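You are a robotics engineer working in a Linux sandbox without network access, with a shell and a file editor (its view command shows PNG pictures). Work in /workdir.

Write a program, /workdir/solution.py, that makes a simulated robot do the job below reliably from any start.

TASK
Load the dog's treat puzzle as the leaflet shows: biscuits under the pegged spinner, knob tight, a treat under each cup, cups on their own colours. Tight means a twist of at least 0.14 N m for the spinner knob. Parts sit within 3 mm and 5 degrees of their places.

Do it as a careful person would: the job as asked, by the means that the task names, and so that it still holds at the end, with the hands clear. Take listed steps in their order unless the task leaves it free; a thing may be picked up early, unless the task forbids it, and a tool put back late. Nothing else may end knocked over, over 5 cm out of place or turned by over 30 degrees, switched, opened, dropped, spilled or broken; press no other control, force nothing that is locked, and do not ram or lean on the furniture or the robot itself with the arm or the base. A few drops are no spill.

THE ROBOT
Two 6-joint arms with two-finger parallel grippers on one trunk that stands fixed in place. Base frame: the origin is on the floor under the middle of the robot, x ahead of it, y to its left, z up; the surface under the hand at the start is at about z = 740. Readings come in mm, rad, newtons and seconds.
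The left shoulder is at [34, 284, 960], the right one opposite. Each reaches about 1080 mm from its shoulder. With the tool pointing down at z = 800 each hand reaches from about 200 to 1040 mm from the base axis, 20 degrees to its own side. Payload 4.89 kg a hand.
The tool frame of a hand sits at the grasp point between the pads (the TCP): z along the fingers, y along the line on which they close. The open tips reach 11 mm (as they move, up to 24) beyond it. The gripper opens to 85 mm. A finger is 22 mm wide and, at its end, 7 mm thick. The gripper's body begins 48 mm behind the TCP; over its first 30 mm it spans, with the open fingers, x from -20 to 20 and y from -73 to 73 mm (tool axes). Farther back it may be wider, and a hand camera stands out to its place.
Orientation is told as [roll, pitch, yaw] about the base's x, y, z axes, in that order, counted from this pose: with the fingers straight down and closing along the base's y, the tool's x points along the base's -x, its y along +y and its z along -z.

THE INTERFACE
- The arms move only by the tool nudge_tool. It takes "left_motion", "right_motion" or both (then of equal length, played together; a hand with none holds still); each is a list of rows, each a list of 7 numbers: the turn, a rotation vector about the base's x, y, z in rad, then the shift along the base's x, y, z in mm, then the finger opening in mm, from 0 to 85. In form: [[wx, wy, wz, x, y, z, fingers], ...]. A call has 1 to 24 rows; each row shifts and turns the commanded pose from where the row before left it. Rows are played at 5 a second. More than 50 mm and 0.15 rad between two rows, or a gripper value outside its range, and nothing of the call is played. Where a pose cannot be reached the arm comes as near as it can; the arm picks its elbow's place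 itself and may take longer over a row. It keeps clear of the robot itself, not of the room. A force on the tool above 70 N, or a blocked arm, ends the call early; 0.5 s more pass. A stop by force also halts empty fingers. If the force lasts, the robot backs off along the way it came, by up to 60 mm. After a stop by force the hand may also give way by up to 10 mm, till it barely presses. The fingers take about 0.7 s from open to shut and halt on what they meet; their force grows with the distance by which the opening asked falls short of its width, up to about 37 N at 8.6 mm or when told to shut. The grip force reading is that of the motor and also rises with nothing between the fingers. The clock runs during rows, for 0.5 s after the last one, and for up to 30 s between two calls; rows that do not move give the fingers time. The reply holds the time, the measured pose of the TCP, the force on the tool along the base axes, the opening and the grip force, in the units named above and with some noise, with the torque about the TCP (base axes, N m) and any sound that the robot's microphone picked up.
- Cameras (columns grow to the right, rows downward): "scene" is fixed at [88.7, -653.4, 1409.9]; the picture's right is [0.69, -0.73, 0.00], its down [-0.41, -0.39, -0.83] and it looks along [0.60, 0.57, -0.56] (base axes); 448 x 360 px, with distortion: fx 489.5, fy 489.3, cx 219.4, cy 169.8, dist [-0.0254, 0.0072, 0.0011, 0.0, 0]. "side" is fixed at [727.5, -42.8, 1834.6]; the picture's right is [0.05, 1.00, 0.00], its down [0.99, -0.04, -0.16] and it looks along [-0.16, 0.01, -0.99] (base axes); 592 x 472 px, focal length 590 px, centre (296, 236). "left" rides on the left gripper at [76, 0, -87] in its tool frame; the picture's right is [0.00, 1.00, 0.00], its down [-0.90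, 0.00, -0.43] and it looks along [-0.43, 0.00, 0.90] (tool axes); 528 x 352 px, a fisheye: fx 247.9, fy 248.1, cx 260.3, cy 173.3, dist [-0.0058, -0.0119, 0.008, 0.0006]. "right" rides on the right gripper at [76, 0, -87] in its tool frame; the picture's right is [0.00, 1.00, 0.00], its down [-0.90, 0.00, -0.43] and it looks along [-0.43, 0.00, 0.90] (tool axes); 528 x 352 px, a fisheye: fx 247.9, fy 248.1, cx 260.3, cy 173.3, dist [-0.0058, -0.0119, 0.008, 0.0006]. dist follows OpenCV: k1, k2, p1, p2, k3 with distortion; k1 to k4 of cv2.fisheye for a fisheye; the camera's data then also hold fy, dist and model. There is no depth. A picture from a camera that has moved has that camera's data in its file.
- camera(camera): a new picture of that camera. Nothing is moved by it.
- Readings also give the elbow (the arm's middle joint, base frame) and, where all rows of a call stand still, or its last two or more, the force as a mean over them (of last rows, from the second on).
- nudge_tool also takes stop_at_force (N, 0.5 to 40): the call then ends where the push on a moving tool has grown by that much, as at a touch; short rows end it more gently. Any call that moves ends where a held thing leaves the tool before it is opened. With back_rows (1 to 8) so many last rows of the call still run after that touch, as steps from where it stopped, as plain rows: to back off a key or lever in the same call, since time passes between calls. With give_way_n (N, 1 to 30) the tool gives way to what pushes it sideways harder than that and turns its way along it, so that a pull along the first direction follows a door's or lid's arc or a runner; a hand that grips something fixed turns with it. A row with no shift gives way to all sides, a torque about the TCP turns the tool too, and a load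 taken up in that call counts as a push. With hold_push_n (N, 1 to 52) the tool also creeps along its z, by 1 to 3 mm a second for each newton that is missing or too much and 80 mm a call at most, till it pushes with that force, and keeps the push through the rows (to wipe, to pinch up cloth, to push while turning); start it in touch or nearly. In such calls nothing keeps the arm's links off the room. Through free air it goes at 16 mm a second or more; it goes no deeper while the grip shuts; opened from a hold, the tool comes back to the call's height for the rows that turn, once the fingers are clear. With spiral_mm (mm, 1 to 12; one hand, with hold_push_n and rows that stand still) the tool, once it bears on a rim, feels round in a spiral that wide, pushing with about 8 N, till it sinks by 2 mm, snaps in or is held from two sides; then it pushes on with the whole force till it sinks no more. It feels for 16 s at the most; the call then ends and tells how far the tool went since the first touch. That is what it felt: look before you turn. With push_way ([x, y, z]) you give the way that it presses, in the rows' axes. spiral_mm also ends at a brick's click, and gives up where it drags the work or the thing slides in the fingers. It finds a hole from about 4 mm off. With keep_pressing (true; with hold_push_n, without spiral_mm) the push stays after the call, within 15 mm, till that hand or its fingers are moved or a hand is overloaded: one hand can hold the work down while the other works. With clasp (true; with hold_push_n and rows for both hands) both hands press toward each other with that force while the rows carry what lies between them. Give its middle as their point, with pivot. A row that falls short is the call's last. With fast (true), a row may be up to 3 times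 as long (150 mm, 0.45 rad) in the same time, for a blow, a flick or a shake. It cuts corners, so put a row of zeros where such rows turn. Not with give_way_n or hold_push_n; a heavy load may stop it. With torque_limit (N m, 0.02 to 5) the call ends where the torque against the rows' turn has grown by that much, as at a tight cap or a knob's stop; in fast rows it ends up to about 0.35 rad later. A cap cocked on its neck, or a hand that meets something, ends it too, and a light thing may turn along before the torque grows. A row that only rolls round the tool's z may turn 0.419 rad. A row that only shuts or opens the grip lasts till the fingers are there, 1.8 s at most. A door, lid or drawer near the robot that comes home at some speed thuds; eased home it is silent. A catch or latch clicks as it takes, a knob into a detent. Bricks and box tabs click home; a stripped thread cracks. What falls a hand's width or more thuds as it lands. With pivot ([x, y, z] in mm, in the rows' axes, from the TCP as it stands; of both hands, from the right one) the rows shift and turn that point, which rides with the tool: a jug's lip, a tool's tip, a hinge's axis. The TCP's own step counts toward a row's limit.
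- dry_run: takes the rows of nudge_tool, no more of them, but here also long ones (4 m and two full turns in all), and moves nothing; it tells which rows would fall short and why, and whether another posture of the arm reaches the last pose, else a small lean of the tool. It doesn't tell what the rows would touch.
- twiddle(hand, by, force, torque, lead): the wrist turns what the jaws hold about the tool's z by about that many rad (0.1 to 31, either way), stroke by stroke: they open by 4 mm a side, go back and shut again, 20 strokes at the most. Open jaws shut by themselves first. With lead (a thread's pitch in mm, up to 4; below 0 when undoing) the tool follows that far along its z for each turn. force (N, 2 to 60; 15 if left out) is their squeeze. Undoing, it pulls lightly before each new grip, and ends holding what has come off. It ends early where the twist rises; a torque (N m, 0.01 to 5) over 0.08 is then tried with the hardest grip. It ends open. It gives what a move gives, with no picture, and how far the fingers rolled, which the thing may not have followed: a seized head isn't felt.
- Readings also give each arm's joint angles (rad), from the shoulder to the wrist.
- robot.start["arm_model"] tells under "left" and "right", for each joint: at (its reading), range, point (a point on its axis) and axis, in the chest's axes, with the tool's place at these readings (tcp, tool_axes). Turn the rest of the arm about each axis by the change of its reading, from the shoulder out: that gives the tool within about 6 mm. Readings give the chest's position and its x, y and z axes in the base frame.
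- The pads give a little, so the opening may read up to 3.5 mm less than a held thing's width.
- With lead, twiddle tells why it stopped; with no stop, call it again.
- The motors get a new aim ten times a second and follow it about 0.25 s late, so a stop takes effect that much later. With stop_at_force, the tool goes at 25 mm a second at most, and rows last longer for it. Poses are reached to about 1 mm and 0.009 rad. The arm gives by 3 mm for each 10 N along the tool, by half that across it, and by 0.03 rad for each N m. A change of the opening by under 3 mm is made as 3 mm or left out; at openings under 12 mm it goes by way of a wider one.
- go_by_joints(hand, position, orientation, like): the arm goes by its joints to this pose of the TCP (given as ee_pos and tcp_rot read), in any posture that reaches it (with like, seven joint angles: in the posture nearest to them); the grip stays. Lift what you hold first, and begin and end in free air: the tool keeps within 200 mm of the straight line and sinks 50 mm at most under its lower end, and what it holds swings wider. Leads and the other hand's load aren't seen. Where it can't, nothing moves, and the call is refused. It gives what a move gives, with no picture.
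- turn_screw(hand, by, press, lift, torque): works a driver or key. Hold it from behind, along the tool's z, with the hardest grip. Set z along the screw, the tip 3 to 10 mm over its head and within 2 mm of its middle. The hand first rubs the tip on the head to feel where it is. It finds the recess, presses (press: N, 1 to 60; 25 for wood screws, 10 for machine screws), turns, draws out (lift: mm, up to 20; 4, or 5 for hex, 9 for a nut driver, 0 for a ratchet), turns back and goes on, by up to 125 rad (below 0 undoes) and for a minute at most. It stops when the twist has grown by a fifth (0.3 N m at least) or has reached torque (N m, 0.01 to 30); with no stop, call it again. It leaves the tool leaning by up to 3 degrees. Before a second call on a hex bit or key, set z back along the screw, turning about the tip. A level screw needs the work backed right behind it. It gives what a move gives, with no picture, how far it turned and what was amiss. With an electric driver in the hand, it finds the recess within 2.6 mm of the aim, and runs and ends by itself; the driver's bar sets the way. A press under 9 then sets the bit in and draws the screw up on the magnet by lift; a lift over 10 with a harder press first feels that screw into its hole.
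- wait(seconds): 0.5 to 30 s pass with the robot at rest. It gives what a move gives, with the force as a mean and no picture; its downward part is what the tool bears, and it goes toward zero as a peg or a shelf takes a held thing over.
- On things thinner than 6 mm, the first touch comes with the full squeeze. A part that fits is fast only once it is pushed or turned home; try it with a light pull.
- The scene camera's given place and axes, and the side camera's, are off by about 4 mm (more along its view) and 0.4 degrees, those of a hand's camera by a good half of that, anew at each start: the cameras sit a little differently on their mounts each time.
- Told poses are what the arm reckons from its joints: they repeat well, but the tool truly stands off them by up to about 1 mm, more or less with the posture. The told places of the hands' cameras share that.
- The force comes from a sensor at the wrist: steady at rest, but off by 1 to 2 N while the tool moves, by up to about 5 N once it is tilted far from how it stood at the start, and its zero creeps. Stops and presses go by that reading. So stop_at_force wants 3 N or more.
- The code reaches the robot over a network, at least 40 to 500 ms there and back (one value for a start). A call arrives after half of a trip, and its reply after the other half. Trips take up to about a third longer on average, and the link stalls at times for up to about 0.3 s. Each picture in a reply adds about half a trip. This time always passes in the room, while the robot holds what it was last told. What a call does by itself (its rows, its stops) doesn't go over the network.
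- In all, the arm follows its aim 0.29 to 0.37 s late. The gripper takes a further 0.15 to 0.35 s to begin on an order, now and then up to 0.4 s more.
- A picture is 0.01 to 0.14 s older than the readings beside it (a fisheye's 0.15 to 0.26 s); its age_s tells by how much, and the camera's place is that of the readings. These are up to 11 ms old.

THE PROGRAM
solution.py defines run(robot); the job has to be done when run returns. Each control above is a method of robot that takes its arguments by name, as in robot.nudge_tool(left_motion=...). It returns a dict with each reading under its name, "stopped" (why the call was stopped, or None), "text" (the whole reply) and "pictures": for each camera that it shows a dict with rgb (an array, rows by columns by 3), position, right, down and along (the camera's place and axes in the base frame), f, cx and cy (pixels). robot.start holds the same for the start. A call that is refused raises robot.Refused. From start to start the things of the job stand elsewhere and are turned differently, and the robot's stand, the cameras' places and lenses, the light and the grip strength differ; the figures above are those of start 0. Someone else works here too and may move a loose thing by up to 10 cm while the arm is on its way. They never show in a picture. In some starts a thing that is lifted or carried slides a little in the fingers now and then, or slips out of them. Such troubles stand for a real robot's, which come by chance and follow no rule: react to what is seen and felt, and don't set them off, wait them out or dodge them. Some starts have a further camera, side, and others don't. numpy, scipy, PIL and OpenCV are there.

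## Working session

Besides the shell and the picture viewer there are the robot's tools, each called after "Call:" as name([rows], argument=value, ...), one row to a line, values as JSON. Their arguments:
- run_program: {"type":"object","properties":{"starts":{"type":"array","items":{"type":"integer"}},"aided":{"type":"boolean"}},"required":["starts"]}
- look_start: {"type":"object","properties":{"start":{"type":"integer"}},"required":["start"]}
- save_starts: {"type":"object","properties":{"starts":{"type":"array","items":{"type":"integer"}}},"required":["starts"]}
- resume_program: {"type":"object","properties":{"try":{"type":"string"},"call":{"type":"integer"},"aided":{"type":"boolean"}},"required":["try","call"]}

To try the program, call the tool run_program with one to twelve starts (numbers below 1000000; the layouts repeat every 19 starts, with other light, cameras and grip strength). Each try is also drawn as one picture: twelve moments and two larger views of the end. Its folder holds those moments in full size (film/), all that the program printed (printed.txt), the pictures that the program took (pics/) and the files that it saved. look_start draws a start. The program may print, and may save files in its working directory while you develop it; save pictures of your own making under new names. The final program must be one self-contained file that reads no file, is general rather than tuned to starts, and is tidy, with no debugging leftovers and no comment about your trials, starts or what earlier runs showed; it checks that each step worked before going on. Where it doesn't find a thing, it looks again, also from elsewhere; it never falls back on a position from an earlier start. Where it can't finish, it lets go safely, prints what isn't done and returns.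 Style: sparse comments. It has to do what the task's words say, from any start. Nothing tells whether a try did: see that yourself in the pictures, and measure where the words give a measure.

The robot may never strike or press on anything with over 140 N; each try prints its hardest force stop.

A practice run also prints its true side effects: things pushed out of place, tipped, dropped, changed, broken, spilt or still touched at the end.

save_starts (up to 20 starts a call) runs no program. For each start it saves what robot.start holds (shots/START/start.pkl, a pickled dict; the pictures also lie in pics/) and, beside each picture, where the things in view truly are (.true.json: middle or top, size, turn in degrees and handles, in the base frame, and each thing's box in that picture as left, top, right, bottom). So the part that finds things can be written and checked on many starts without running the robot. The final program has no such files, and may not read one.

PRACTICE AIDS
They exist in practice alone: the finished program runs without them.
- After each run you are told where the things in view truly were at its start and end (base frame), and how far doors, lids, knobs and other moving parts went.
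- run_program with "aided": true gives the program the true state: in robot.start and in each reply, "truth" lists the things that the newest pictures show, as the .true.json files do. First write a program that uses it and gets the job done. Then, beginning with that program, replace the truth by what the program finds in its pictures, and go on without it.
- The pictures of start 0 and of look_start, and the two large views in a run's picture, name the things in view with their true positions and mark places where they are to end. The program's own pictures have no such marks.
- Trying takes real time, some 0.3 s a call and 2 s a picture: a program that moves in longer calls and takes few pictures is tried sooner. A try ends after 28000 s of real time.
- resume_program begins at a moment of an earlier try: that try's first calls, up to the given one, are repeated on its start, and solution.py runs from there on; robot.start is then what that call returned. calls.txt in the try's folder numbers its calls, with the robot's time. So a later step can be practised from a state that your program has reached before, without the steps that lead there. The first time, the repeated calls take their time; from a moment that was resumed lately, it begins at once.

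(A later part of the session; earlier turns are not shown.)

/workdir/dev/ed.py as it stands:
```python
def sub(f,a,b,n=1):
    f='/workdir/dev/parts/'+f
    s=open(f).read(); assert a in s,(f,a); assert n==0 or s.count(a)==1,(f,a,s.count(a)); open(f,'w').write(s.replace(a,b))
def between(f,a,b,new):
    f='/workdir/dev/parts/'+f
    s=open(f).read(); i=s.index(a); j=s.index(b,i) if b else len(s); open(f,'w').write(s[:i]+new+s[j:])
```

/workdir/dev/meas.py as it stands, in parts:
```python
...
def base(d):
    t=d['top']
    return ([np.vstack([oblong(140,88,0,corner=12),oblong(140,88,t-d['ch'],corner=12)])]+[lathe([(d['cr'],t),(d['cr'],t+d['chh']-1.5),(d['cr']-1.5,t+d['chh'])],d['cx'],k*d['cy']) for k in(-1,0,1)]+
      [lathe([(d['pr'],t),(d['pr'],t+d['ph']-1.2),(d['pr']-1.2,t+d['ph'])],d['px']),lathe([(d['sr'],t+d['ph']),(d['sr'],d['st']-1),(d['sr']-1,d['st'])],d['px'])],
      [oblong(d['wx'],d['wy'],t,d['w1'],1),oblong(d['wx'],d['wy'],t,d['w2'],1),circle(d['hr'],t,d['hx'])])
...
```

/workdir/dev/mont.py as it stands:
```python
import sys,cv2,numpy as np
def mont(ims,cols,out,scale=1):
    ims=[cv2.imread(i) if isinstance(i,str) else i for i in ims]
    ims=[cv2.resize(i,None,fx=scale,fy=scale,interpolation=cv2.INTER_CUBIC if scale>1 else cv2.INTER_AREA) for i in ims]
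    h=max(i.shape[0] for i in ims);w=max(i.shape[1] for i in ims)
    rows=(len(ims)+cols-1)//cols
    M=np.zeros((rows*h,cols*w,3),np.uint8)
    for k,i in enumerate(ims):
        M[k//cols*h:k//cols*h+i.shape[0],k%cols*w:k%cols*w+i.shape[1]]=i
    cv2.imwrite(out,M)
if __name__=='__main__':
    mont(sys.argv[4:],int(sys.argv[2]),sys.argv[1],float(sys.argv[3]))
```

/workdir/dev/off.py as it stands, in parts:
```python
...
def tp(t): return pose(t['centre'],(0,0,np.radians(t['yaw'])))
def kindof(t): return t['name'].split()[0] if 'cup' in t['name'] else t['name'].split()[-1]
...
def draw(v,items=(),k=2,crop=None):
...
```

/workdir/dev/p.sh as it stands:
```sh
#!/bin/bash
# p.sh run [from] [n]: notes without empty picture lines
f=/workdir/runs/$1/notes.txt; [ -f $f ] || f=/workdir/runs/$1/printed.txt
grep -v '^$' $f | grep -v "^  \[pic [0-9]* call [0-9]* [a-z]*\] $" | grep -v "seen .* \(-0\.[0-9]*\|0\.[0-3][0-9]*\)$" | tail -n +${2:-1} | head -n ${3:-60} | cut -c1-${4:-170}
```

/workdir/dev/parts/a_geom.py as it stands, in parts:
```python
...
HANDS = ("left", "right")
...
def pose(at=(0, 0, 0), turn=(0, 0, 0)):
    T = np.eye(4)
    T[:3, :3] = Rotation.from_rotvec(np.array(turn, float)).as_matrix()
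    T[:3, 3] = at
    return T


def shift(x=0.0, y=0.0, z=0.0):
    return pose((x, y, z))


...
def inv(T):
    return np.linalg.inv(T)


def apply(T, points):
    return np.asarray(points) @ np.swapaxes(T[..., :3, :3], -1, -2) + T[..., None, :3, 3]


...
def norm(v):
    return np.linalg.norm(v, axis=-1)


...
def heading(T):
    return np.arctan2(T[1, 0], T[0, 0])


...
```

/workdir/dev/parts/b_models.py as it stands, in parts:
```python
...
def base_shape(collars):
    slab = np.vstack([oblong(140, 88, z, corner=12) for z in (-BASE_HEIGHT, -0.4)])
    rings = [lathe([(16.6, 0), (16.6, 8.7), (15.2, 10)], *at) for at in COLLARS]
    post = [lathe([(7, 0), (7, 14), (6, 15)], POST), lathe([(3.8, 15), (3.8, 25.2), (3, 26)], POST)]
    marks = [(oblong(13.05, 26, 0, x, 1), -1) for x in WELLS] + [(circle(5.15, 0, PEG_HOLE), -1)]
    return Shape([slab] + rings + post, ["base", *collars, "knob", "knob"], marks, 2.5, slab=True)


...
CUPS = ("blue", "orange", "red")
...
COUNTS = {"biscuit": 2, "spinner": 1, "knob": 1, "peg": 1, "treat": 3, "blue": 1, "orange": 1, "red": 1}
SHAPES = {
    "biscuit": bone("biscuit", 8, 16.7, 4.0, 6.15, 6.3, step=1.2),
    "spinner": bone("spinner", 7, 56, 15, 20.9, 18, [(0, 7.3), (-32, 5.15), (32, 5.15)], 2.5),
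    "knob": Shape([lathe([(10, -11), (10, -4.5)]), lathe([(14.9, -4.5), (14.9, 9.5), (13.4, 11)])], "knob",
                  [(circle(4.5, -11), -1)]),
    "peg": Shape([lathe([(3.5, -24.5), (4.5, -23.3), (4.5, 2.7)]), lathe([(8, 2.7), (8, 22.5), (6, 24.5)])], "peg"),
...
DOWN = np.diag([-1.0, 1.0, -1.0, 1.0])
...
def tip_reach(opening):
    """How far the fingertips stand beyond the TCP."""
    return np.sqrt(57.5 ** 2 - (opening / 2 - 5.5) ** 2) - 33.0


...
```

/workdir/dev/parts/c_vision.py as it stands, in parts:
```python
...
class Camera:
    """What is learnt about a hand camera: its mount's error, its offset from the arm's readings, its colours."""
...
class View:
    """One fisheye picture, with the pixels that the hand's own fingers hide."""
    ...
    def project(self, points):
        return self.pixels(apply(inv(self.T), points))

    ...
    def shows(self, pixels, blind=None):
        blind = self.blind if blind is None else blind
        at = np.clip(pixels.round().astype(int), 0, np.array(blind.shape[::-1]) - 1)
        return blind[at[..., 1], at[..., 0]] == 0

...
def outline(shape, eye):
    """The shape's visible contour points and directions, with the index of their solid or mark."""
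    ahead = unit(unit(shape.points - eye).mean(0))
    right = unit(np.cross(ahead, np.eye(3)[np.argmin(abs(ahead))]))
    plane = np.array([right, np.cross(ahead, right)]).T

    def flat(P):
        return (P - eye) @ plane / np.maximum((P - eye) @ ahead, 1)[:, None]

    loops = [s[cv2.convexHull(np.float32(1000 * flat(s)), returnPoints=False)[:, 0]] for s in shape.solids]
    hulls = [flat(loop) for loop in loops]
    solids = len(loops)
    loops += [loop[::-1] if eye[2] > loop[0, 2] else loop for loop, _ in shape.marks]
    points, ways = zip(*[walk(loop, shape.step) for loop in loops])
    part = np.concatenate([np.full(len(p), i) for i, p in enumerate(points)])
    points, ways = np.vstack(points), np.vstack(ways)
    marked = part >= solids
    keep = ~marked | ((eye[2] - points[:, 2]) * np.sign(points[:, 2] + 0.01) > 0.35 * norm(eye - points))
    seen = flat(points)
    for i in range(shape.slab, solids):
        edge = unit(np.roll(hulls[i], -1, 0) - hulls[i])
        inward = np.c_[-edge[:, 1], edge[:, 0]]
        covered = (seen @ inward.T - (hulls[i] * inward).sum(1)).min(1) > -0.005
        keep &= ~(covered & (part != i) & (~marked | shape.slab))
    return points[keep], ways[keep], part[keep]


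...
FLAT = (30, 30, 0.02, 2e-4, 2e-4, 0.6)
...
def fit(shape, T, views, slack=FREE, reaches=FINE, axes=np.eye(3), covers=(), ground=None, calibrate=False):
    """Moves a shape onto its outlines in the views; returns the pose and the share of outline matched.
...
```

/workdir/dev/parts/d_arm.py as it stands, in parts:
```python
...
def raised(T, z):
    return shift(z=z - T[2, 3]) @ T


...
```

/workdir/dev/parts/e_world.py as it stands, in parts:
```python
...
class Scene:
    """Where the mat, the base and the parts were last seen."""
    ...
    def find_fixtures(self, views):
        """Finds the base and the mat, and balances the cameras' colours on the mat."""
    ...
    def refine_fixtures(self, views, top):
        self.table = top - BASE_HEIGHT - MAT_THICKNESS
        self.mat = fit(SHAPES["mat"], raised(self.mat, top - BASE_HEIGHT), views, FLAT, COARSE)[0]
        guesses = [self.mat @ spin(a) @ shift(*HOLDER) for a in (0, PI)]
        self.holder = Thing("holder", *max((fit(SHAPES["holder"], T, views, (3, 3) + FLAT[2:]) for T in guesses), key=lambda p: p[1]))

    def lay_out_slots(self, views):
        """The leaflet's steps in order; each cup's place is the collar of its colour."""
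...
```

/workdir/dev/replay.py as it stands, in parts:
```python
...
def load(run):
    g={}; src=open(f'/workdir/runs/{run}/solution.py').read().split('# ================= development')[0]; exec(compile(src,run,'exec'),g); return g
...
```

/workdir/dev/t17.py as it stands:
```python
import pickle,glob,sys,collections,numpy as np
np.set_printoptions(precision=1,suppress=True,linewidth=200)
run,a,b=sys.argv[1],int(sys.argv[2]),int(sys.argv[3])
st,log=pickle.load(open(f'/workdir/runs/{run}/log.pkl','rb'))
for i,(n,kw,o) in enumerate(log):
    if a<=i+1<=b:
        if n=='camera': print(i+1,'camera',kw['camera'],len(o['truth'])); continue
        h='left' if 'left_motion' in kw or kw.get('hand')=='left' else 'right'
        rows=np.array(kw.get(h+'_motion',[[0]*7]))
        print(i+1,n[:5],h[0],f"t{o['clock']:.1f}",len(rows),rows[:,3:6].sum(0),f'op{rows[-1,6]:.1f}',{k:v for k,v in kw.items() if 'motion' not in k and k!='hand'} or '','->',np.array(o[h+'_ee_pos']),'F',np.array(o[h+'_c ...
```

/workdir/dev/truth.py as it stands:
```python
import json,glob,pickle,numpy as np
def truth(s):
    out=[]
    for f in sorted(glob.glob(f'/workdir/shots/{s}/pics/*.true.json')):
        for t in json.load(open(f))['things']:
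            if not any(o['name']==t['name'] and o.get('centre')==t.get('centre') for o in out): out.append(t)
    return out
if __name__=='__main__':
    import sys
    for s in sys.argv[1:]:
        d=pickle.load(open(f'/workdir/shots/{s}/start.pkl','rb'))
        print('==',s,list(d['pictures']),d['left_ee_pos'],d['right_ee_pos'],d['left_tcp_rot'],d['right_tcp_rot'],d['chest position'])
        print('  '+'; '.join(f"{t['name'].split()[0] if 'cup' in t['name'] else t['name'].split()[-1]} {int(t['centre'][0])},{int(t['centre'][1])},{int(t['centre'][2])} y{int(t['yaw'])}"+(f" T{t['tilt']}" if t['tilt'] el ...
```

```bash
cd /workdir; for s in 19 21 28; do echo == $s; dev/p.sh 012_start$s 1 1000 130 | grep "^off\|Trying\|^ease\|^base 0.[0-6]\|relay\|^seated.* 0.[0-6]" | sed 's/  */ /g' | awk '/^ease/{ if ($0 ~ /(blue|red|orange|spinner|peg|knob)/) print; next} {print}' ; done
```

```text
== 19
base 0.56 [-0.12 -1.03 0.18] -0.48
seated biscuit 0.86 [0.53 1.28 0.22] [-0.1 0.1 -0.38]
off biscuit [0.54 1.29] -0.23
seated biscuit 0.9 [-0.56 -0.3 0.37] [-0.05 0.26 0.44]
off biscuit [-0.56 -0.29] 0.27
ease spinner [-0.18 0.04 0.55] [0.3 0.7 2. ]
seated spinner 0.83 [-0.46 0.45 0.97] [0.18 0.05 0.03]
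off spinner [-0.46 0.41] -0.05
ease knob [-0.57 0.46 0.22] [ 0.4 0.6 -0.1]
seated knob 0.62 [-0.24 -0.36 0.7 ] [ -0.5 0.04 -17.5 ]
off knob [-0.33 -0.3 ] -24.02
seated spinner 0.88 [-0.45 0.35 1.14] [-0.1 0.04 0.07]
ease peg [-0.1 -0.22 -0.46] [ 0.3 -0.3 0.3]
ease peg [ 0.03 -0.22 0.74] [ 0.3 -0.3 0. ]
ease peg [-0.07 0.18 -0.06] [-1.1 -0.7 5.2]
seated peg 0.67 [0.64 0.25 1.1 ] [-0.43 -0.1 -1.24]
off peg [0.65 0.55] 0.13
off treat [ 0.74 -0.61] -5.76
seated treat 0.84 [-0.88 -0.43 0.9 ] [-0.41 0.1 2.29]
off treat [-0.82 -0.39] 4.56
off treat [-0.15 -0.13] 3.92
ease blue [-0.22 -0.03 0.51] [0.3 0.2 0.4]
seated blue 0.78 [ 0.76 0.24 -0.73] [-0.07 -0.25 -1.25]
off blue [0.69 0.26] -0.49
ease orange [-0.19 -0.79 -0.1 ] [ 0.2 0.3 -0.3]
seated orange 0.88 [0.44 0.59 0.54] [-0.71 -0.62 -3.42]
off orange [0.41 0.61] -4.83
ease red [-0.43 -0.33 -0.27] [-0.2 -0.9 3.8]
seated red 0.91 [ 0.49 -0.73 0.54] [-0.83 -0.32 -7.02]
off red [ 0.45 -0.59] -11.11
== 21
seated biscuit 0.94 [0.49 0.07 0. ] [ 0.02 -0.01 5.12]
off biscuit [0.49 0.07] 5.11
seated biscuit 0.93 [-0.03 -0.04 0.55] [ 0.19 -0.29 3.6 ]
off biscuit [-0.03 -0.05] 3.85
seated biscuit 0.94 [-0.57 0.47 0.29] [ 0.06 -0.11 0.6 ]
off biscuit [-0.58 0.49] 0.73
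seated biscuit 0.96 [-0.95 -1.78 0.26] [0.38 0.1 0.18]
off biscuit [-0.95 -1.81] 0.31
seated biscuit 0.97 [-0.53 -0.55 0.77] [ 0. -0.16 0.27]
off biscuit [-0.53 -0.55] 0.53
ease spinner [0.49 0.24 0.88] [ -0.5 -10.4 6.1]
seated spinner 0.89 [ 0.53 -0.39 0.69] [ 0.22 -0. -0.57]
off spinner [ 0.51 -0.4 ] -0.55
ease knob [-0.51 -0.04 -0.31] [-0.7 -0.2 0.6]
seated knob 0.69 [ 0.14 0.03 -0.1 ] [ 0.56 -0.31 3.88]
off knob [0.13 0.02] 1.34
seated spinner 0.87 [ 0.5 -0.32 0.55] [-0.02 0.01 -0.52]
ease peg [ 0.15 -0.12 -0.66] [-0.9 0.7 0.2]
ease peg [-0.6 -0.12 -0.16] [-1.1 -0.2 -0.8]
ease peg [ 0.5 -0.02 0.14] [-2.6 0.5 4.9]
seated peg 0.67 [-0.15 -0.21 0.38] [ 1.7 -0.2 -10.26]
off peg [-0.14 -0.54] -41.98
seated treat 0.91 [ 0.51 0.83 -0.16] [0.02 0.18 3.95]
off treat [0.5 0.82] 11.22
seated treat 0.88 [-0.28 0.25 -0.1 ] [-0.17 0.06 -3.29]
off treat [-0.33 0.22] 2.36
seated treat 0.88 [ 0.03 0.21 -1.27] [ 0.41 0.01 -6.21]
off treat [0.07 0.08] -4.48
ease blue [-0.02 0.47 8.28] [-0.6 1.1 0.9]
ease blue [-0.44 0.73 2.45] [-0.2 0.9 -0.4]
ease blue [0.02 0.47 0.04] [0.1 0.5 0.9]
seated blue 0.73 [-0.85 0.81 -0.47] [ 0.2 -1.49 1.43]
off blue [-0.73 0.69] 0.38
ease orange [-0.14 0.57 0.51] [-0.3 -0.4 0.1]
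seated orange 0.86 [ 0.49 -1.05 -0.35] [ 0.56 -0.16 1.66]
off orange [ 0.49 -1.04] 3.64
ease red [ 0.05 -0.26 10.35] [-0.2 -0.6 0.5]
ease red [-0.24 1.02 7.35] [ 0.5 2.1 -1.3]
ease red [ 0.45 -0.81 9.94] [ 0. -0.8 0.1]
Trying again: the red does not go into its place
seated red 0.0 [ 0.27 -0.08 -0.1 ] [-0.17 0.06 0.16]
ease red [-0.34 0.22 -0.38] [-0.3 -0.4 0.8]
seated red 0.88 [-0.2 -1.11 -0.26] [ 0.36 -0.06 -0.06]
off red [-0.31 -1.18] -0.3
== 28
base 0.6 [ 0.45 -0.05 0.16] -0.3
seated biscuit 0.64 [0.52 2.6 0.04] [-0.16 -0.07 0.33]
off biscuit [0.25 2.63] 0.3
seated biscuit 0.7 [-0.33 -0.49 -0.43] [ 0.07 -0.2 0.21]
off biscuit [-0.6 -0.48] -0.23
seated biscuit 0.74 [-1.8 0.54 0.54] [ 0.12 -0.22 4.43]
off biscuit [-1.58 0.53] 4.78
seated biscuit 0.74 [-0.34 0.13 0.44] [ 0.16 -0.32 1.56]
off biscuit [-0.14 0.12] 1.79
Trying again: left arm fell short
seated spinner 0.0 [0. 0. 0.] [ 0. 0. -90.]
ease spinner [0.22 0.04 0.37] [-0.6 1.2 4.2]
seated spinner 0.81 [-0.63 0.29 0.8 ] [ 0.48 -0.05 0.14]
off spinner [-0.59 0.43] 0.17
ease knob [-0.09 0.07 -0.12] [-1.4 0.5 4.6]
seated knob 0.64 [-0.03 -0.09 0.89] [-0.56 0.53 -6.93]
off knob [-0. -0.07] -5.74
seated spinner 0.82 [-0.58 0.29 1.1 ] [0.77 0.02 0.22]
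ease peg [ 0.32 -0.12 -0.6 ] [-0.5 0.5 0.4]
ease peg [ 0.46 -0.11 -0.5 ] [-0.5 0.4 0.4]
ease peg [ 0.36 -0.11 0.4 ] [-1.1 0.8 4. ]
seated peg 0.68 [0.15 0.45 0.9 ] [-0.92 -0.23 -1.86]
off peg [0.05 0.8 ] -12.28
seated treat 0.96 [ 0.65 0.41 -0.43] [-0.21 -0.01 -0.48]
off treat [0.66 0.34] 18.4
seated treat 0.85 [-0.35 -0.23 0.1 ] [-0.04 0.12 -5.7 ]
off treat [-0.33 -0.25] -8.32
seated treat 0.89 [-0.51 0.5 -0.71] [-0.55 -0.14 5.22]
off treat [-0.43 0.63] 3.15
ease blue [0.16 0.14 0.55] [-0.9 0.1 1.9]
seated blue 0.83 [ 0.64 -0.05 0.01] [ 0.03 -0.18 -8.67]
off blue [ 0.68 -0.12] -22.83
ease orange [-0.2 -0.24 8.14] [-0.6 0.1 0.6]
ease orange [-0.47 0.48 0.69] [0.1 0.8 2.1]
seated orange 0.81 [-0.03 0.54 0.02] [-0.34 0.04 2.82]
off orange [-0.05 0.55] -0.78
ease red [0.04 0.15 0.34] [-0.9 0.1 0.9]
seated red 0.91 [ 0.07 -0.09 0.3 ] [-0.32 -0.61 -6.16]
off red [ 0.13 -0.02] -6.64
```

```bash
cd /workdir; dev/p.sh 012_start21 1 1000 190 | grep -n "base \[\|^move\|^ease\|^grip\|^base\|^hold\|cup\|\] \(red\|blue\|orange\)" | sed 's/  */ /g' | awk -F: '$1>40' | grep -v "treat\|biscuit" | cut -c1-150| head -80; cd dev; python t17.py 012_start21 276 292 | cut -c1-200; python t17.py 012_start21 339 354 | cut -c1-200
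```

```text
44:base 0.74 [-0.08 -0.33 0.12] -0.09
47:base 0.87 [ 0.07 0.43 -0.09] 0.12
51:base 0.86 [-0.12 0.14 -0.03] -0.03
55:move spinner left 2.04 direct 36 True [ 0. 0. 18.12] [ 0. 0. -1.]
57:grip spinner 36.0 [-0.18 0.03 0.09] 25.8
59:hold spinner 0.88 [ 0.26 -0.21 -0.73] [-0.01 0.25 -0.11]
61:base 0.88 [ 5.38 -0.99 -0.41] -0.07
62:ease spinner [0.49 0.24 0.88] [ -0.5 -10.4 6.1]
64:base 0.91 [-0.19 0.25 0.13] 0.22
69:move knob right 1.1 direct 29.8 True [ 0. 0. 18.73] [ 0. 0. -1.]
71:grip knob 29.5 [-0.65 0.54 0.29] 24.8
73:hold knob 0.61 [ 0.12 0.11 -0.07] [ 0. -0.01 0. ]
75:base 0.94 [-0.01 -0.69 0.5 ] 0.1
76:ease knob [-0.51 -0.04 -0.31] [-0.7 -0.2 0.6]
82:base 0.92 [-0.47 0.73 0.58] -0.11
88:move peg right 3.58 direct 16 True [-2.1 7.83 38.82] [ 0.08 -0.29 -0.96]
90:grip peg 15.8 [ 0.13 -0.09 0.13] 21.8
92:hold peg 0.66 [0.69 0.03 0. ] [-0.01 0.02 -0. ]
94:base 0.92 [-0.22 -0.61 -0.92] -0.02
95:ease peg [ 0.15 -0.12 -0.66] [-0.9 0.7 0.2]
96:ease peg [-0.6 -0.12 -0.16] [-1.1 -0.2 -0.8]
97:ease peg [ 0.5 -0.02 0.14] [-2.6 0.5 4.9]
99:base 0.89 [-0.01 1.11 -0.23] -0.05
109:base 0.87 [-0.27 -0.43 0.51] -0.11
112:base 0.79 [ 0.07 -0.01 -0.59] 0.21
122:base 0.79 [ 0.42 0.13 -0.06] -0.14
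125:base 0.79 [-0.31 0.47 0.18] -0.01
135:base 0.87 [0.31 0.02 0.59] -0.05
138:base 0.83 [-0.07 -0.06 -0.28] -0.03
142:move blue right 2.52 direct 41.4 True [ 0. 0. 21.95] [ 0. 0. -1.]
144:grip blue 40.7 [-0.09 0.08 0.62] 19.1
145: [pic 72 call 277 right] blue [644, 197, 809] y88 t0
146:hold blue 0.67 [-0.12 0.01 -0.15] [ 0.05 0.03 -0. ]
148:base 0.88 [-2.89 -1.21 0.01] 0.17
149:ease blue [-0.02 0.47 8.28] [-0.6 1.1 0.9]
150: [pic 73 call 283 right] blue [644, 193, 808] y88 t0
151:hold blue 0.63 [ 0.23 -0.35 -0.06] [0.05 0.01 0. ]
153:base 0.92 [ 0.82 0.29 -0.01] -0.06
154:ease blue [-0.44 0.73 2.45] [-0.2 0.9 -0.4]
156:hold blue 0.63 [ 0.3 0.04 -0.01] [ 0.04 0. -0. ]
158:base 0.86 [ 0.21 0.12 -0.08] 0.01
159:ease blue [0.02 0.47 0.04] [0.1 0.5 0.9]
160: [pic 75 call 296 left] blue [644, 195, 794] y88 t0
161:base 0.81 [ 1.28 -0.01 -0.49] -0.05
165:move orange left 0.93 direct 41.4 True [ 0. 0. 21.95] [ 0. 0. -1.]
167:grip orange 40.3 [-0.5 -0.95 -0.28] 18.7
168: [pic 80 call 314 left] orange [701, 196, 809] y89 t0
169:hold orange 0.75 [-0.67 -0.04 -0.17] [0.05 0.04 0. ]
171:base 0.92 [0.26 0.1 0.17] -0.08
172:ease orange [-0.14 0.57 0.51] [-0.3 -0.4 0.1]
173: [pic 81 call 322 left] orange [700, 196, 794] y89 t0
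174:base 0.81 [-0.27 0.61 -0.16] 0.09
178:move red left 2.32 direct 41.4 True [ 0. 0. 17.45] [ 0. 0. -1.]
180:grip red 40.7 [ 0.02 -0.11 0.22] 19.0
181: [pic 86 call 340 left] red [753, 196, 809] y84 t0
182:hold red 0.84 [0.38 0.06 0.1 ] [ 0.03 -0.03 0. ]
184:base 0.84 [-1.89 -0.11 0.03] -0.14
185:ease red [ 0.05 -0.26 10.35] [-0.2 -0.6 0.5]
186: [pic 87 call 345 left] red [754, 192, 809] y84 t0
187:hold red 0.63 [-0.26 0.17 -0.16] [0.04 0.04 0. ]
189:base 0.88 [ 0.82 -0.05 0.17] 0.03
190:ease red [-0.24 1.02 7.35] [ 0.5 2.1 -1.3]
191:hold red 0.66 [ 0.13 -0.02 -0.07] [ 0.04 0.02 -0. ]
193:base 0.88 [-0.45 -0.08 0.08] -0.03
194:ease red [ 0.45 -0.81 9.94] [ 0. -0.8 0.1]
196: [pic 89 call 355 left] red [750, 342, 780] y130 t1
197:hold red 0.96 [0.42 0.09 0.1 ] [ 0.03 -0.02 0. ]
199: [pic 90 call 363 left] red [750, 342, 766] y130 t0
200:base 0.86 [1.85 0.45 0.06] 0.09
203:move red left 0.93 direct 41.4 True [ 0. 0. 21.95] [ 0. 0. -1.]
205:grip red 40.3 [ 0.72 -0.53 0.32] 18.4
206: [pic 95 call 379 left] red [753, 195, 809] y88 t1
207:hold red 0.81 [ 0.54 -0.05 0.03] [ 0.01 -0.01 0. ]
209:base 0.96 [ 0.19 -0.89 0.1 ] -0.16
210:ease red [-0.34 0.22 -0.38] [-0.3 -0.4 0.8]
212:base 0.84 [0.17 1.13 0.22] 0.13
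276 nudge r t646.1 21 [-110.6  497.6   27.6] op34.4  -> [643.9 196.4 829.2] F [-0.2  0.2  0.4] w 40.7 g 18.7  14
277 camera right 14
278 nudge r t647.7 2 [ 0.3 -3.2  0.2] op34.4  -> [644.8 193.2 829.5] F [-0.4  0.8 -0.1] w 40.7 g 18.0  14
279 nudge r t648.9 2 [-0.6  0.  -0.1] op34.4  -> [643.6 193.5 829.2] F [0.  0.2 0.1] w 40.7 g 18.4  14
280 nudge r t650.2 2 [ 0.6 -0.3  0.2] op34.4  -> [644.6 193.5 829.4] F [-0.2  0.2 -0.2] w 40.7 g 18.8  14
281 nudge r t652.1 9 [ -0.4  -0.3 -17.2] op34.4 {'stop_at_force': 4} -> [644.2 193.7 823. ] F [-0.6  1.1  0.9] w 40.7 g 18.8 stopped in row 6 (right hand): the force on the tool changed by as much as 
282 nudge r t653.5 2 [ 0.  -0.5  6.4] op34.4  -> [644.6 192.5 828.9] F [-0.4  0.3 -0.1] w 40.7 g 18.8  14
283 camera right 14
284 nudge r t655.1 2 [-0.2  1.7  0.4] op34.4  -> [644.6 194.3 829.4] F [-0.5 -0.3  0.2] w 40.7 g 18.3  14
285 nudge r t657.6 9 [ -0.2  -0.1 -17.2] op34.4 {'stop_at_force': 4} -> [644.  194.9 817.1] F [-0.2  0.9 -0.4] w 40.7 g 19.0 stopped in row 9 (right hand): the force on the tool changed by as much as 
286 nudge r t659.0 3 [ 0.4 -0.7 12.2] op34.4  -> [645.1 193.3 829.9] F [ 0.1 -0.2 -0.3] w 40.7 g 18.8  14
287 camera right 14
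288 nudge r t660.6 2 [-0.6  0.8 -0.6] op34.4  -> [644.1 194.1 829.6] F [-0.1 -0.4 -0.1] w 40.7 g 19.0  14
289 nudge r t661.9 2 [ 0.4  0.  -0.3] op34.4  -> [644.2 194.4 828.6] F [0.1 0.5 0.1] w 40.7 g 18.9  14
290 nudge r t663.1 2 [ 0.3 -0.3  0.7] op34.4  -> [645.  194.4 829.4] F [ 0.6  0.1 -0.1] w 40.7 g 18.6  14
291 nudge r t665.9 9 [ -0.5  -0.3 -17.3] op34.4 {'stop_at_force': 4} -> [644.5 194.6 814.6] F [0.1 0.5 0.9] w 40.7 g 18.5 stopped in row 9 (right hand): the force on the tool changed by as much as was
292 nudge r t667.8 3 [0. 0. 0.] op48.7  -> [643.9 193.6 814.5] F [ 0.  -0.3  0. ] w 49.7 g 0.0  14
339 nudge l t764.5 20 [ 34.3 375.3  28. ] op34.4  -> [752.2 195.5 825.1] F [-0.5 -0.3 -0.2] w 40.7 g 18.6  14
340 camera left 14
341 nudge l t766.3 2 [ 1.7 -3.3  0.4] op34.4  -> [754. 192. 826.] F [ 0.2 -0.7 -1. ] w 40.7 g 18.8  14
342 nudge l t767.5 2 [-0.1  0.2 -0.5] op34.4  -> [753.9 192.1 825.2] F [ 0.  -0.8 -0.3] w 40.7 g 19.2  14
343 nudge l t769.2 9 [ -0.    0.1 -17.4] op34.4 {'stop_at_force': 4} -> [753.9 191.9 820.7] F [-0.2 -0.6  0.5] w 40.7 g 18.8 stopped in row 5 (left hand): the force on the tool changed by as much as w
344 nudge l t770.5 2 [-0.   0.3  4.8] op34.4  -> [753.7 192.2 825.4] F [ 0.1 -0.6 -0.4] w 40.7 g 18.9  14
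345 camera left 14
346 nudge l t772.1 2 [-0.2  0.9 -0. ] op34.4  -> [753.6 193.1 825.6] F [ 0.2 -0.4 -0.7] w 40.7 g 18.6  14
347 nudge l t774.1 9 [ -0.1  -0.  -17.7] op34.4 {'stop_at_force': 4} -> [753.3 194.1 817.7] F [ 0.5  2.1 -1.3] w 40.7 g 18.9 stopped in row 6 (left hand): the force on the tool changed by as much as w
348 nudge l t775.3 2 [ 0.2 -1.   7.7] op34.4  -> [753.2 192.6 825.5] F [ 0.1 -0.3 -1.3] w 40.7 g 19.2  14
349 camera left 14
350 nudge l t776.9 2 [ 0.6 -0.1 -0.2] op34.4  -> [754.3 192.1 825.5] F [ 0.1 -0.6 -0.6] w 40.7 g 18.1  14
351 nudge l t778.2 2 [-0.5  0.4 -0.2] op34.4  -> [753.5 193.2 825.4] F [ 0.5 -1.  -0.7] w 40.7 g 18.9  14
352 nudge l t779.5 2 [ 0.3 -0.7 -0.1] op34.4  -> [753.5 192.2 825. ] F [ 0.5 -0.3 -0.4] w 40.7 g 18.9  14
353 nudge l t781.2 9 [  0.3   0.3 -17.1] op34.4 {'stop_at_force': 4} -> [754.2 191.7 820.3] F [ 0.  -0.8  0.1] w 40.7 g 19.0 stopped in row 5 (left hand): the force on the tool changed by as much as w
354 nudge l t784.1 10 [ -5.  149.7 -23. ] op34.4  -> [749.5 341.3 797.2] F [ 0.  -0.8  0.3] w 40.7 g 19.0  14
```

```bash
cd /workdir/dev; cat > t15.py <<'E'
from off import *
ims=[]
D=pickle.load(open('hold.pkl','rb'))
def mk(d):
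    c=Camera(); c.mount=d['mount'].copy(); c.gain=d['gain'].copy(); c.offset=d['offset'].copy(); c.pictures=10**6
    return View(dict(d['pic'],rgb=cv2.imdecode(d['pic']['rgb'],1)),c,d['T'],d['w'])
if __name__=='__main__':
  for run,i in (('21',123),('21',277),('20',82),('21',340)):
    d=[d for d in D if d['run']=='012_start'+run and d['i']==i][0]; v=mk(d)
    ims.append(draw(v,[(base_shape(CUPS),d['base']),(SHAPES[d['kind']],d['T']@d['hold'])],2)[:620])
  mont(ims,2,'/workdir/v/a.png',0.8)
E
python t15.py
```

```text
(no output)
```

View /workdir/v/a.png

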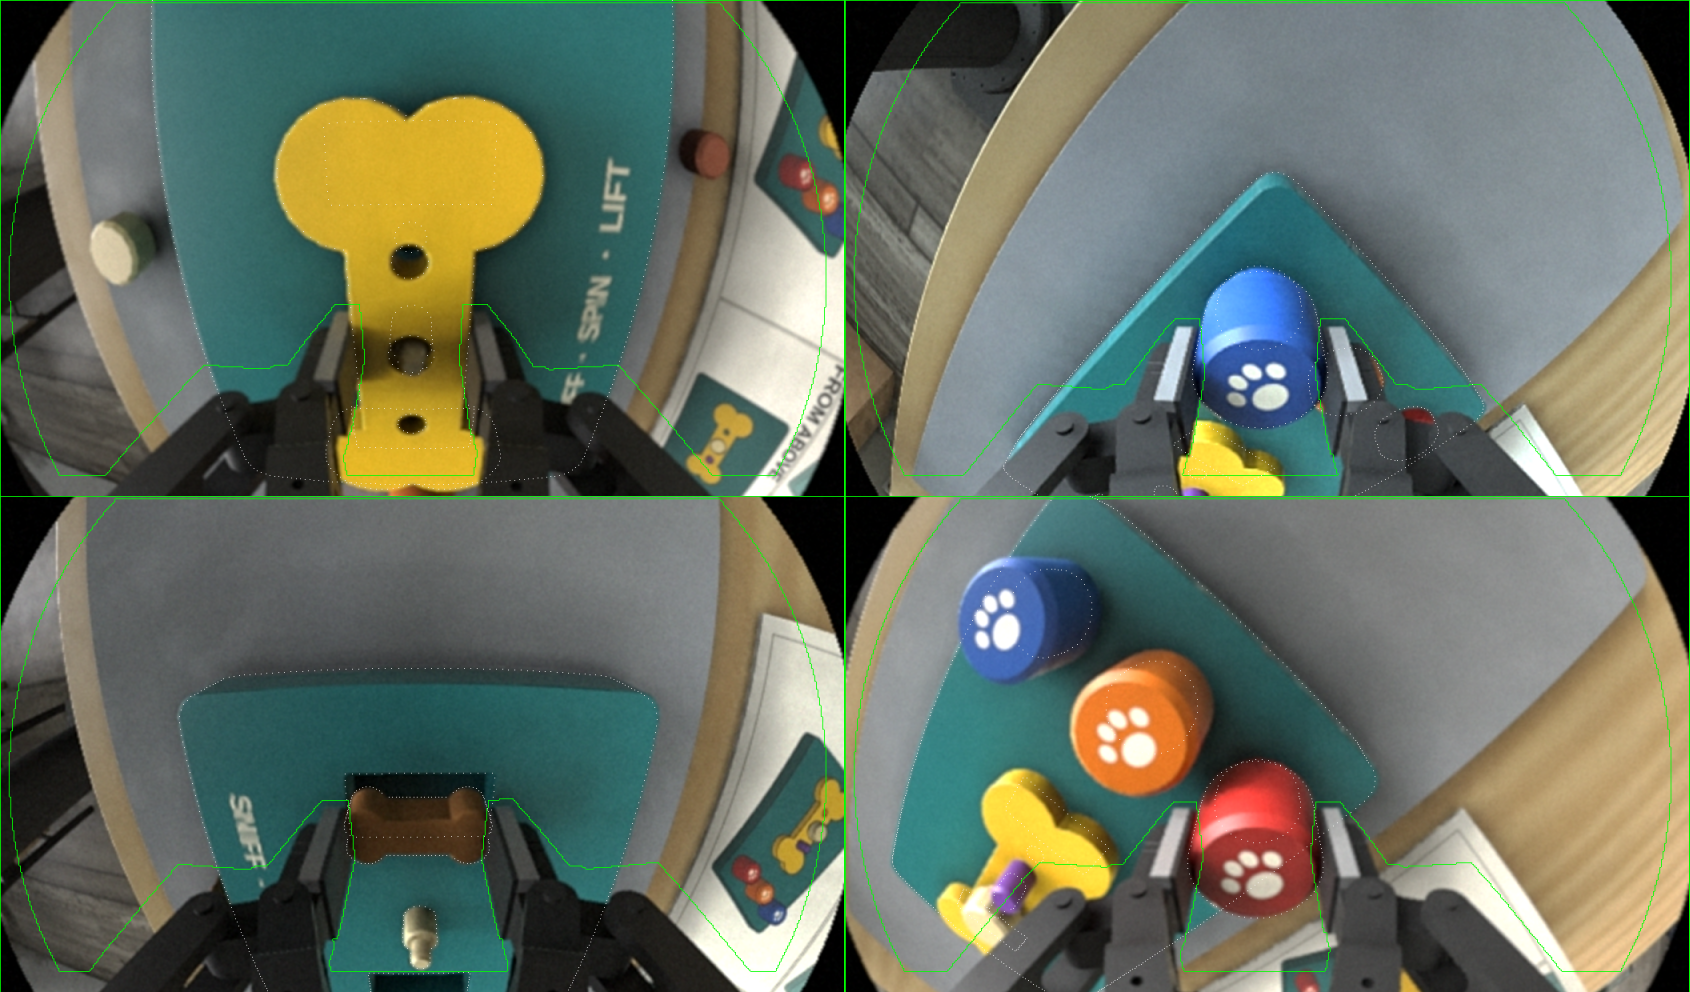

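```bash
cd /workdir/dev; cat > t19.py <<'E'
from t15 import *
ims=[]
for run,i,pts in (('21',277,[(140,88,-14),(140,40,-14),(90,88,-14)]),('20',82,[(-140,80,-14),(-140,0,-14),(-140,-80,-14)])):
    d=[d for d in D if d['run']=='012_start'+run and d['i']==i][0]; v=mk(d)
    for p in pts:
        P=apply(d['base'],[p])[0]
        if not v.shows(v.project([P]))[0]: P=apply(d['base'],[np.array(p)*[1,-1,1]])[0]
        im=draw(v,[(SHAPES['treat'],shift(*P)@np.diag([1e-3,1e-3,1e-3,1])),(base_shape(CUPS),d['base'])],7,210)
        ims.append(im)
mont(ims,3,'/workdir/v/a.png')
E
python t19.py 2>&1 | tail -3
```

```text
(no output)
```

View /workdir/v/a.png

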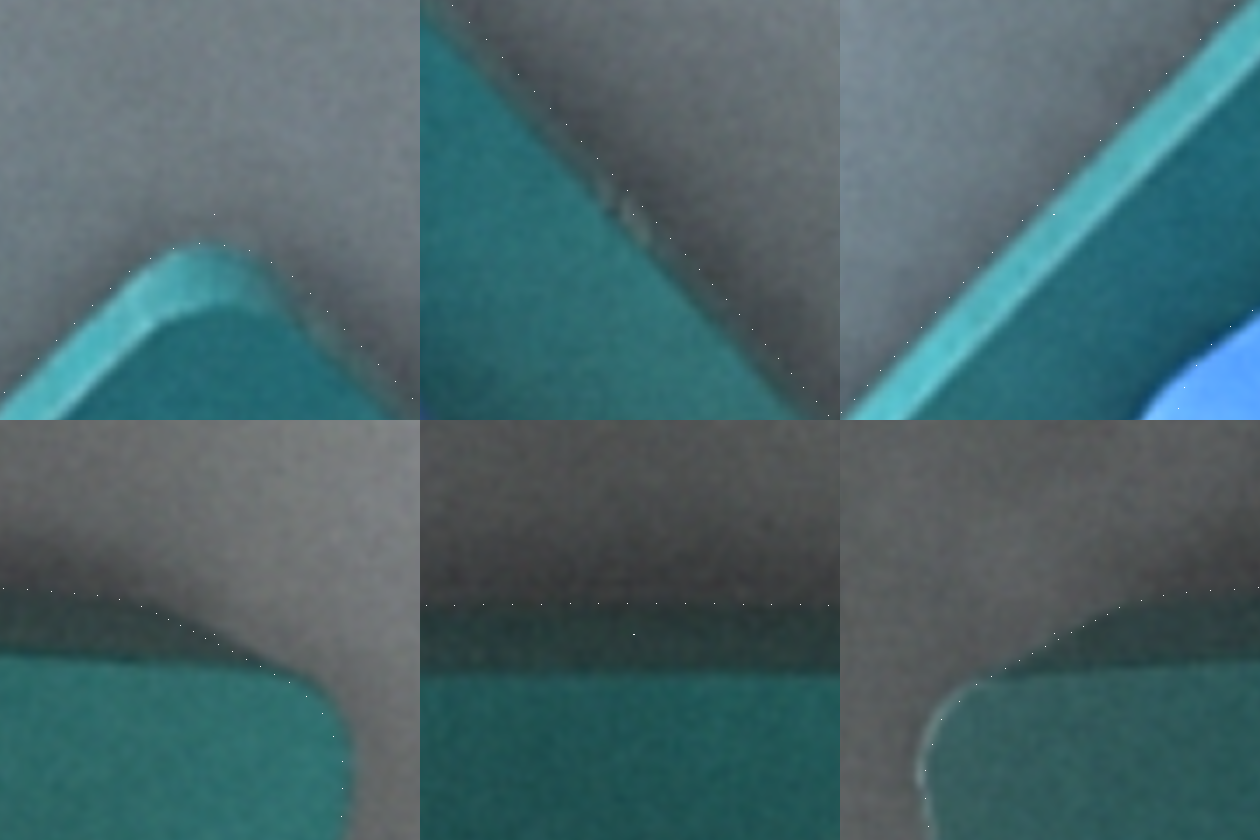

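```bash
cd /workdir/dev; cat > runv.py <<'E'
"""Views of a logged run, calibrated with the current parts."""
from off import *
class Shot: pass
def shots(run,calib=True):
    st,log=pickle.load(open(f'/workdir/runs/{run}/log.pkl','rb')); cams={h:Camera() for h in HANDS}; rd=st; out=[]; tops={}
    for i,(n,kw,o) in enumerate(log):
        if n!='camera':
            rd=o
            if 'stop_at_force' in kw:
                h='left' if 'left_motion' in kw else 'right'
                tops.setdefault(h,o[h+'_ee_pos'][2]-tip_reach(0)+0.2)
            continue
        s=Shot(); h=s.hand=kw['camera']; s.i=i+1; s.truth=o.get('truth',[]); s.w=float(rd[h+'_grip_width']); s.g=rd[h+'_grasp_force']
        s.T=pose(rd[h+'_ee_pos'],Rotation.from_euler('xyz',rd[h+'_tcp_rot']).as_rotvec())@DOWN
        s.pic=o['pictures'][h]; out.append(s)
    def mk(s): s.v=View(dict(s.pic,rgb=cv2.imdecode(s.pic['rgb'],1)),cams[s.hand],s.T,s.w)
    for s in out[:14]: mk(s)
    sc=Scene(); sv=[s.v for s in out[:6]]; sc.find_fixtures(sv); sc.refine_fixtures(sv,sc.base[2,3]); sc.cal={}
    for h,k in (('right',6),('left',10)):
        B,q=fit(sc.base_shape,raised(sc.base,tops[h]),[s.v for s in out[k:k+4]],FLAT,(10,6,3,2,1.5,1.5),calibrate=True); sc.base=B; sc.cal[h]=(B,q)
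    near=[s.v for s in out[6:14]]; sc.refine_fixtures(sv+near,sc.base[2,3]); sc.lay_out_slots(near)
    for s in out[14:]: mk(s)
    return sc,out,cams
E
cat > t20.py <<'E'
from runv import *
import sys,off
for run in sys.argv[1:]:
    sc,S,cams=shots(run)
    print(run,*[f"{h} {B[:3,3]} {np.degrees(heading(B)):.2f} q{q:.2f} m{cams[h].mount[:3]}{cams[h].mount[3:]*1000}" for h,(B,q) in sc.cal.items()],sep='\n  ')
    res=[]
    for s in S[14:]:
        if norm((s.v.eye-sc.base[:3,3])[:2])>170 or s.w<80: continue
        cov=[apply(tp(t),so) for t in s.truth if 'centre' in t and kindof(t) in COUNTS for so in SHAPES[kindof(t)].solids]
        T,q=fit(sc.base_shape,sc.base,[s.v],(30,30,.5)+FLAT[3:],(8,4,2,1.5),covers=cov)
        b=[t for t in s.truth if 'base' in t['name']]
        res.append([s.i,s.hand=='left',q,*(inv(sc.base)@T)[:3,3],np.degrees(heading(inv(sc.base)@T))])
    res=np.array(res)
    for h in (0,1):
        r=res[res[:,1]==h]
        if len(r): print('  hand',h,len(r),'q',r[:,2].mean().round(2),r[:,2].min().round(2),'mean',r[:,3:].mean(0),'sd',r[:,3:].std(0),'max',abs(r[:,3:]).max(0))
E
python t20.py 012_start19 012_start28 012_start27 012_start35 011_start4
python - <<'E'
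from ed import *
sub('c_vision.py',"""    seen = flat(points)
""","""    keep &= ~(shape.slab & (points[:, 2] < -1))  # a slab's side faces take on the colour of the light
    seen = flat(points)
""")
E
echo NEW; python t20.py 012_start19 012_start28 012_start27 012_start35 011_start4
```

```text
012_start19
  right [689.67 -40.69 776.26] -90.12 q0.85 m[-3.07 -2.07 -7.64][-1.26  1.07  1.2 ]
  left [689.78 -40.8  775.97] -90.20 q0.85 m[-0.44  0.2   2.56][1.42 2.7  2.85]
  hand 0 12 q 0.9 0.74 mean [-0.62 -0.32  0.24  0.15] sd [0.31 0.3  0.33 0.08] max [1.46 0.95 0.83 0.27]
  hand 1 9 q 0.86 0.75 mean [-0.15 -0.39 -0.   -0.  ] sd [0.53 0.38 0.34 0.05] max [1.1  0.88 0.64 0.09]
012_start28
  right [797.01  25.29 775.96] -89.29 q0.88 m[-0.17  0.94 -3.72][-2.08  2.49  3.67]
  left [796.37  25.94 776.36] -89.43 q0.86 m[-0.33  1.32 -2.95][ 0.06 -0.44  1.84]
  hand 0 8 q 0.92 0.86 mean [-1.8   1.07 -0.09 -0.02] sd [0.31 0.39 0.22 0.08] max [2.26 1.89 0.38 0.11]
  hand 1 16 q 0.9 0.86 mean [-1.91  0.02  0.08 -0.03] sd [1.22 0.38 0.26 0.1 ] max [3.27 0.72 0.56 0.28]
012_start27
  right [791.56  -4.8  775.77] -174.50 q0.83 m[-1.91 -0.51  4.01][-4.61  4.87  1.66]
  left [791.24  -4.49 775.96] -174.35 q0.85 m[ 0.01 -1.36 -3.45][-2.93  1.5  -2.75]
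  hand 1 9 q 0.89 0.85 mean [-0.04  0.54  0.01 -0.04] sd [0.4  0.33 0.2  0.02] max [0.78 1.15 0.49 0.07]
012_start35
  right [790.14   9.47 776.06] -90.13 q0.87 m[-0.71  3.01  3.65][2.09 5.29 2.7 ]
  left [789.86   9.61 775.96] -90.13 q0.88 m[ 0.4  -1.34 -1.26][ 2.64 -1.59 -3.13]
  hand 1 5 q 0.9 0.88 mean [-0.11 -0.15  0.5   0.07] sd [0.13 0.13 0.2  0.02] max [0.27 0.32 0.81 0.09]
011_start4
  right [789.92   9.35 776.26] -90.25 q0.89 m[ 1.96  1.17 -5.19][ 1.31  1.91 -4.19]
  left [789.3    9.91 775.76] -90.06 q0.88 m[ 0.35  1.16 -1.26][ 3.08 -0.69 -3.91]
  hand 0 11 q 0.93 0.91 mean [ 0.57 -0.15  0.55  0.12] sd [1.23 0.36 0.26 0.13] max [2.9  0.71 0.94 0.34]
  hand 1 11 q 0.89 0.78 mean [ 0.25 -0.64  0.18  0.2 ] sd [0.36 0.27 0.1  0.07] max [1.05 1.32 0.29 0.37]
NEW
012_start19
  right [689.63 -40.69 776.26] -90.13 q0.85 m[-3.1  -2.17 -7.58][-1.64  1.18  1.22]
  left [689.74 -40.8  775.97] -90.20 q0.84 m[-0.49  0.09  2.66][0.93 3.02 2.77]
  hand 0 12 q 0.91 0.86 mean [-0.59 -0.3   0.2   0.15] sd [0.21 0.32 0.32 0.08] max [1.02 0.9  0.75 0.27]
  hand 1 9 q 0.87 0.85 mean [-0.26 -0.31 -0.05  0.01] sd [0.31 0.38 0.29 0.05] max [0.79 0.76 0.54 0.09]
012_start28
  right [796.97  25.28 775.96] -89.29 q0.88 m[-0.12  0.85 -3.66][-2.44  2.2   3.76]
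  left [796.31  25.94 776.36] -89.43 q0.86 m[-0.38  1.22 -2.89][-0.36 -0.19  1.89]
  hand 0 8 q 0.93 0.86 mean [-1.79  1.08 -0.15 -0.03] sd [0.32 0.43 0.22 0.08] max [2.27 1.98 0.43 0.12]
  hand 1 16 q 0.9 0.86 mean [-1.92  0.06  0.01 -0.02] sd [1.22 0.35 0.27 0.08] max [3.26 0.79 0.48 0.16]
012_start27
  right [791.6   -4.83 775.77] -174.54 q0.83 m[-1.88 -0.54  4.06][-4.83  4.52  1.9 ]
  left [791.27  -4.45 775.96] -174.33 q0.86 m[ 0.02 -1.37 -3.41][-3.06  1.66 -2.95]
  hand 1 9 q 0.92 0.87 mean [-0.03  0.5   0.07 -0.02] sd [0.4  0.26 0.29 0.02] max [0.78 1.   0.7  0.05]
012_start35
  right [790.11   9.48 776.06] -90.12 q0.86 m[-0.68  2.92  3.71][1.7  5.15 2.63]
  left [789.83   9.61 775.96] -90.14 q0.89 m[ 0.38 -1.41 -1.2 ][ 2.37 -1.45 -3.14]
  hand 1 5 q 0.9 0.89 mean [-0.11 -0.17  0.47  0.09] sd [0.13 0.1  0.16 0.01] max [0.27 0.27 0.75 0.1 ]
011_start4
  right [789.9    9.35 776.26] -90.25 q0.89 m[ 1.97  1.1  -5.15][ 1.01  1.87 -4.21]
  left [789.26   9.91 775.76] -90.06 q0.88 m[ 0.32  1.05 -1.21][ 2.64 -0.5  -3.96]
  hand 0 11 q 0.93 0.9 mean [ 0.59 -0.07  0.5   0.11] sd [1.19 0.36 0.24 0.13] max [2.78 0.66 0.84 0.34]
  hand 1 11 q 0.89 0.85 mean [ 0.25 -0.57  0.12  0.2 ] sd [0.36 0.27 0.11 0.07] max [1.06 1.24 0.22 0.37]
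```

```bash
cd /workdir; dev/p.sh 012_start37 1 1000 400 | grep -v "^hold\|^wide\|^ease\|^base 0.[7-9]\|^seated biscuit 0.0\|^pregr\|^grip" | sed 's/  */ /g' | cut -c1-420 | head -48; echo; dev/p.sh 012_start22 1 1000 400 | grep  "spinner\|peg" | sed 's/  */ /g' | cut -c1-420
```

```text
 [pic 1 call 3 left] base [840, -40, 775] y-90 t0; biscuit [973, -64, 756] y103 t0; biscuit [756, 282, 756] y66 t0; spinner [890, 285, 755] y-120 t0; peg [792, -414, 772] y124 t0; treat [675, -304, 748] y105 t0; red [844, -397, 766] y-100 t0; treat [674, -169, 751] y-53 t28; orange [689, -110, 766] y-90 t0; treat [956, -282, 756] y-147 t0; blue [788, -295, 766] y171 t0; knob [809, 139, 759] y14 t
 [pic 2 call 5 left] mat [830, -40, 754] y-90 t0
calibrated right 776.16 0.9 [840.26 -39.95 776.16] [1.77 0.42 2.05] [ 0.62 4.84 -0.93]
calibrated left 776.26 0.87 [840.18 -40.24 776.27] [-0.72 2.93 -1.99] [-3.35 4.13 0.72]
 seen biscuit [756.63 281.94 755.53] 0.99 0.77
 seen biscuit [ 683.27 -115.64 763.55] 0.69 0.41
 seen biscuit [972.53 -64.78 757.4 ] 0.98 0.82
 seen knob [810.07 137.46 757.6 ] 0.99 0.71
 seen knob [1205.28 389.99 758.62] 0.54 0.51
 seen peg [ 792.47 -414.72 771.67] 1.0 0.74
 seen treat [ 674.14 -169.37 752.65] 0.78 0.85
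 seen treat [ 675.57 -305.63 748.62] 0.99 0.82
 seen treat [ 955.44 -282.19 758.49] 1.0 0.96
 seen blue [ 788.11 -295.11 766.44] 1.0 0.94
 seen orange [ 688.93 -110.01 764.76] 1.0 0.9
 seen red [ 843.69 -396.57 767.5 ] 1.0 0.94
 seen biscuit [973.23 -64.29 756.62] 0.99 0.88
move biscuit right 7.12 direct 45.7 False [ 0. 3.51 24.89] [-0. -0.3 -0.96]
 [pic 18 call 52 right] biscuit [840, 56, 787] y180 t7
 [pic 19 call 56 right] biscuit [840, 50, 793] y-180 t6
Trying again: the biscuit does not go into its place
 [pic 21 call 68 right] biscuit [872, -316, 776] y91 t6
 [pic 22 call 77 left] biscuit [872, -316, 756] y89 t0
 seen biscuit [756.46 281.6 755.79] 1.0 0.88
move biscuit left 5.64 direct 45.7 True [ 0. 0. 24.82] [ 0. 0. -1.]
 [pic 27 call 93 left] biscuit [839, 57, 788] y0 t0
base 0.54 [ 1.13 -0.24 -0.05] -0.35
Trying again: the base has moved
 [pic 28 call 95 left] biscuit [897, 281, 775] y90 t3
 [pic 29 call 103 left] biscuit [896, 280, 770] y90 t0
 seen biscuit [ 871.83 -314.88 754.33] 1.0 0.64
move biscuit right 6.03 direct 45.7 True [ 0. 3.48 23.06] [-0. -0.15 -0.99]
Trying again: the fingers met something beside the biscuit
 seen biscuit [ 871.74 -316.15 754.18] 1.0 0.66
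move biscuit right 5.98 direct 45.7 True [ 0. 3.48 23.06] [-0. -0.15 -0.99]
 [pic 39 call 136 right] biscuit [840, 56, 789] y-180 t0
 [pic 40 call 140 right] biscuit [840, 51, 792] y180 t3
 [pic 41 call 145 right] biscuit [840, 52, 793] y-180 t3
Trying again: the biscuit does not go into its place
 [pic 42 call 151 right] biscuit [875, -315, 774] y90 t6
 [pic 43 call 160 left] biscuit [876, -315, 756] y89 t0
Stopped: the biscuit could not be put in its place. Not done: biscuit, biscuit, spinner, knob, peg, treat, treat, treat, blue, orange, red.
 calls 164 pics 44

 [pic 1 call 3 left] base [841, 3, 775] y-90 t0; biscuit [791, 231, 756] y-165 t0; biscuit [956, 314, 756] y-130 t0; spinner [679, 214, 754] y-92 t10; peg [963, 134, 772] y178 t0; treat [687, -294, 756] y180 t0; red [702, -102, 766] y72 t0; treat [902, -206, 756] y-113 t0; orange [717, -362, 766] y162 t0; treat [721, -10, 756] y37 t0; blue [929, -327, 766] y35 t0; knob [713, 93, 759] y13 t0; mat 
 seen peg [960.86 133.47 773.8 ] 1.0 0.89
 seen spinner [676.63 213.88 753.42] 0.99 0.53
 seen peg [959.82 133.42 778.78] -1.0 0.4
Stopped: no spinner was found. Not done: spinner, knob, peg, treat, treat, treat, blue, orange, red.
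```

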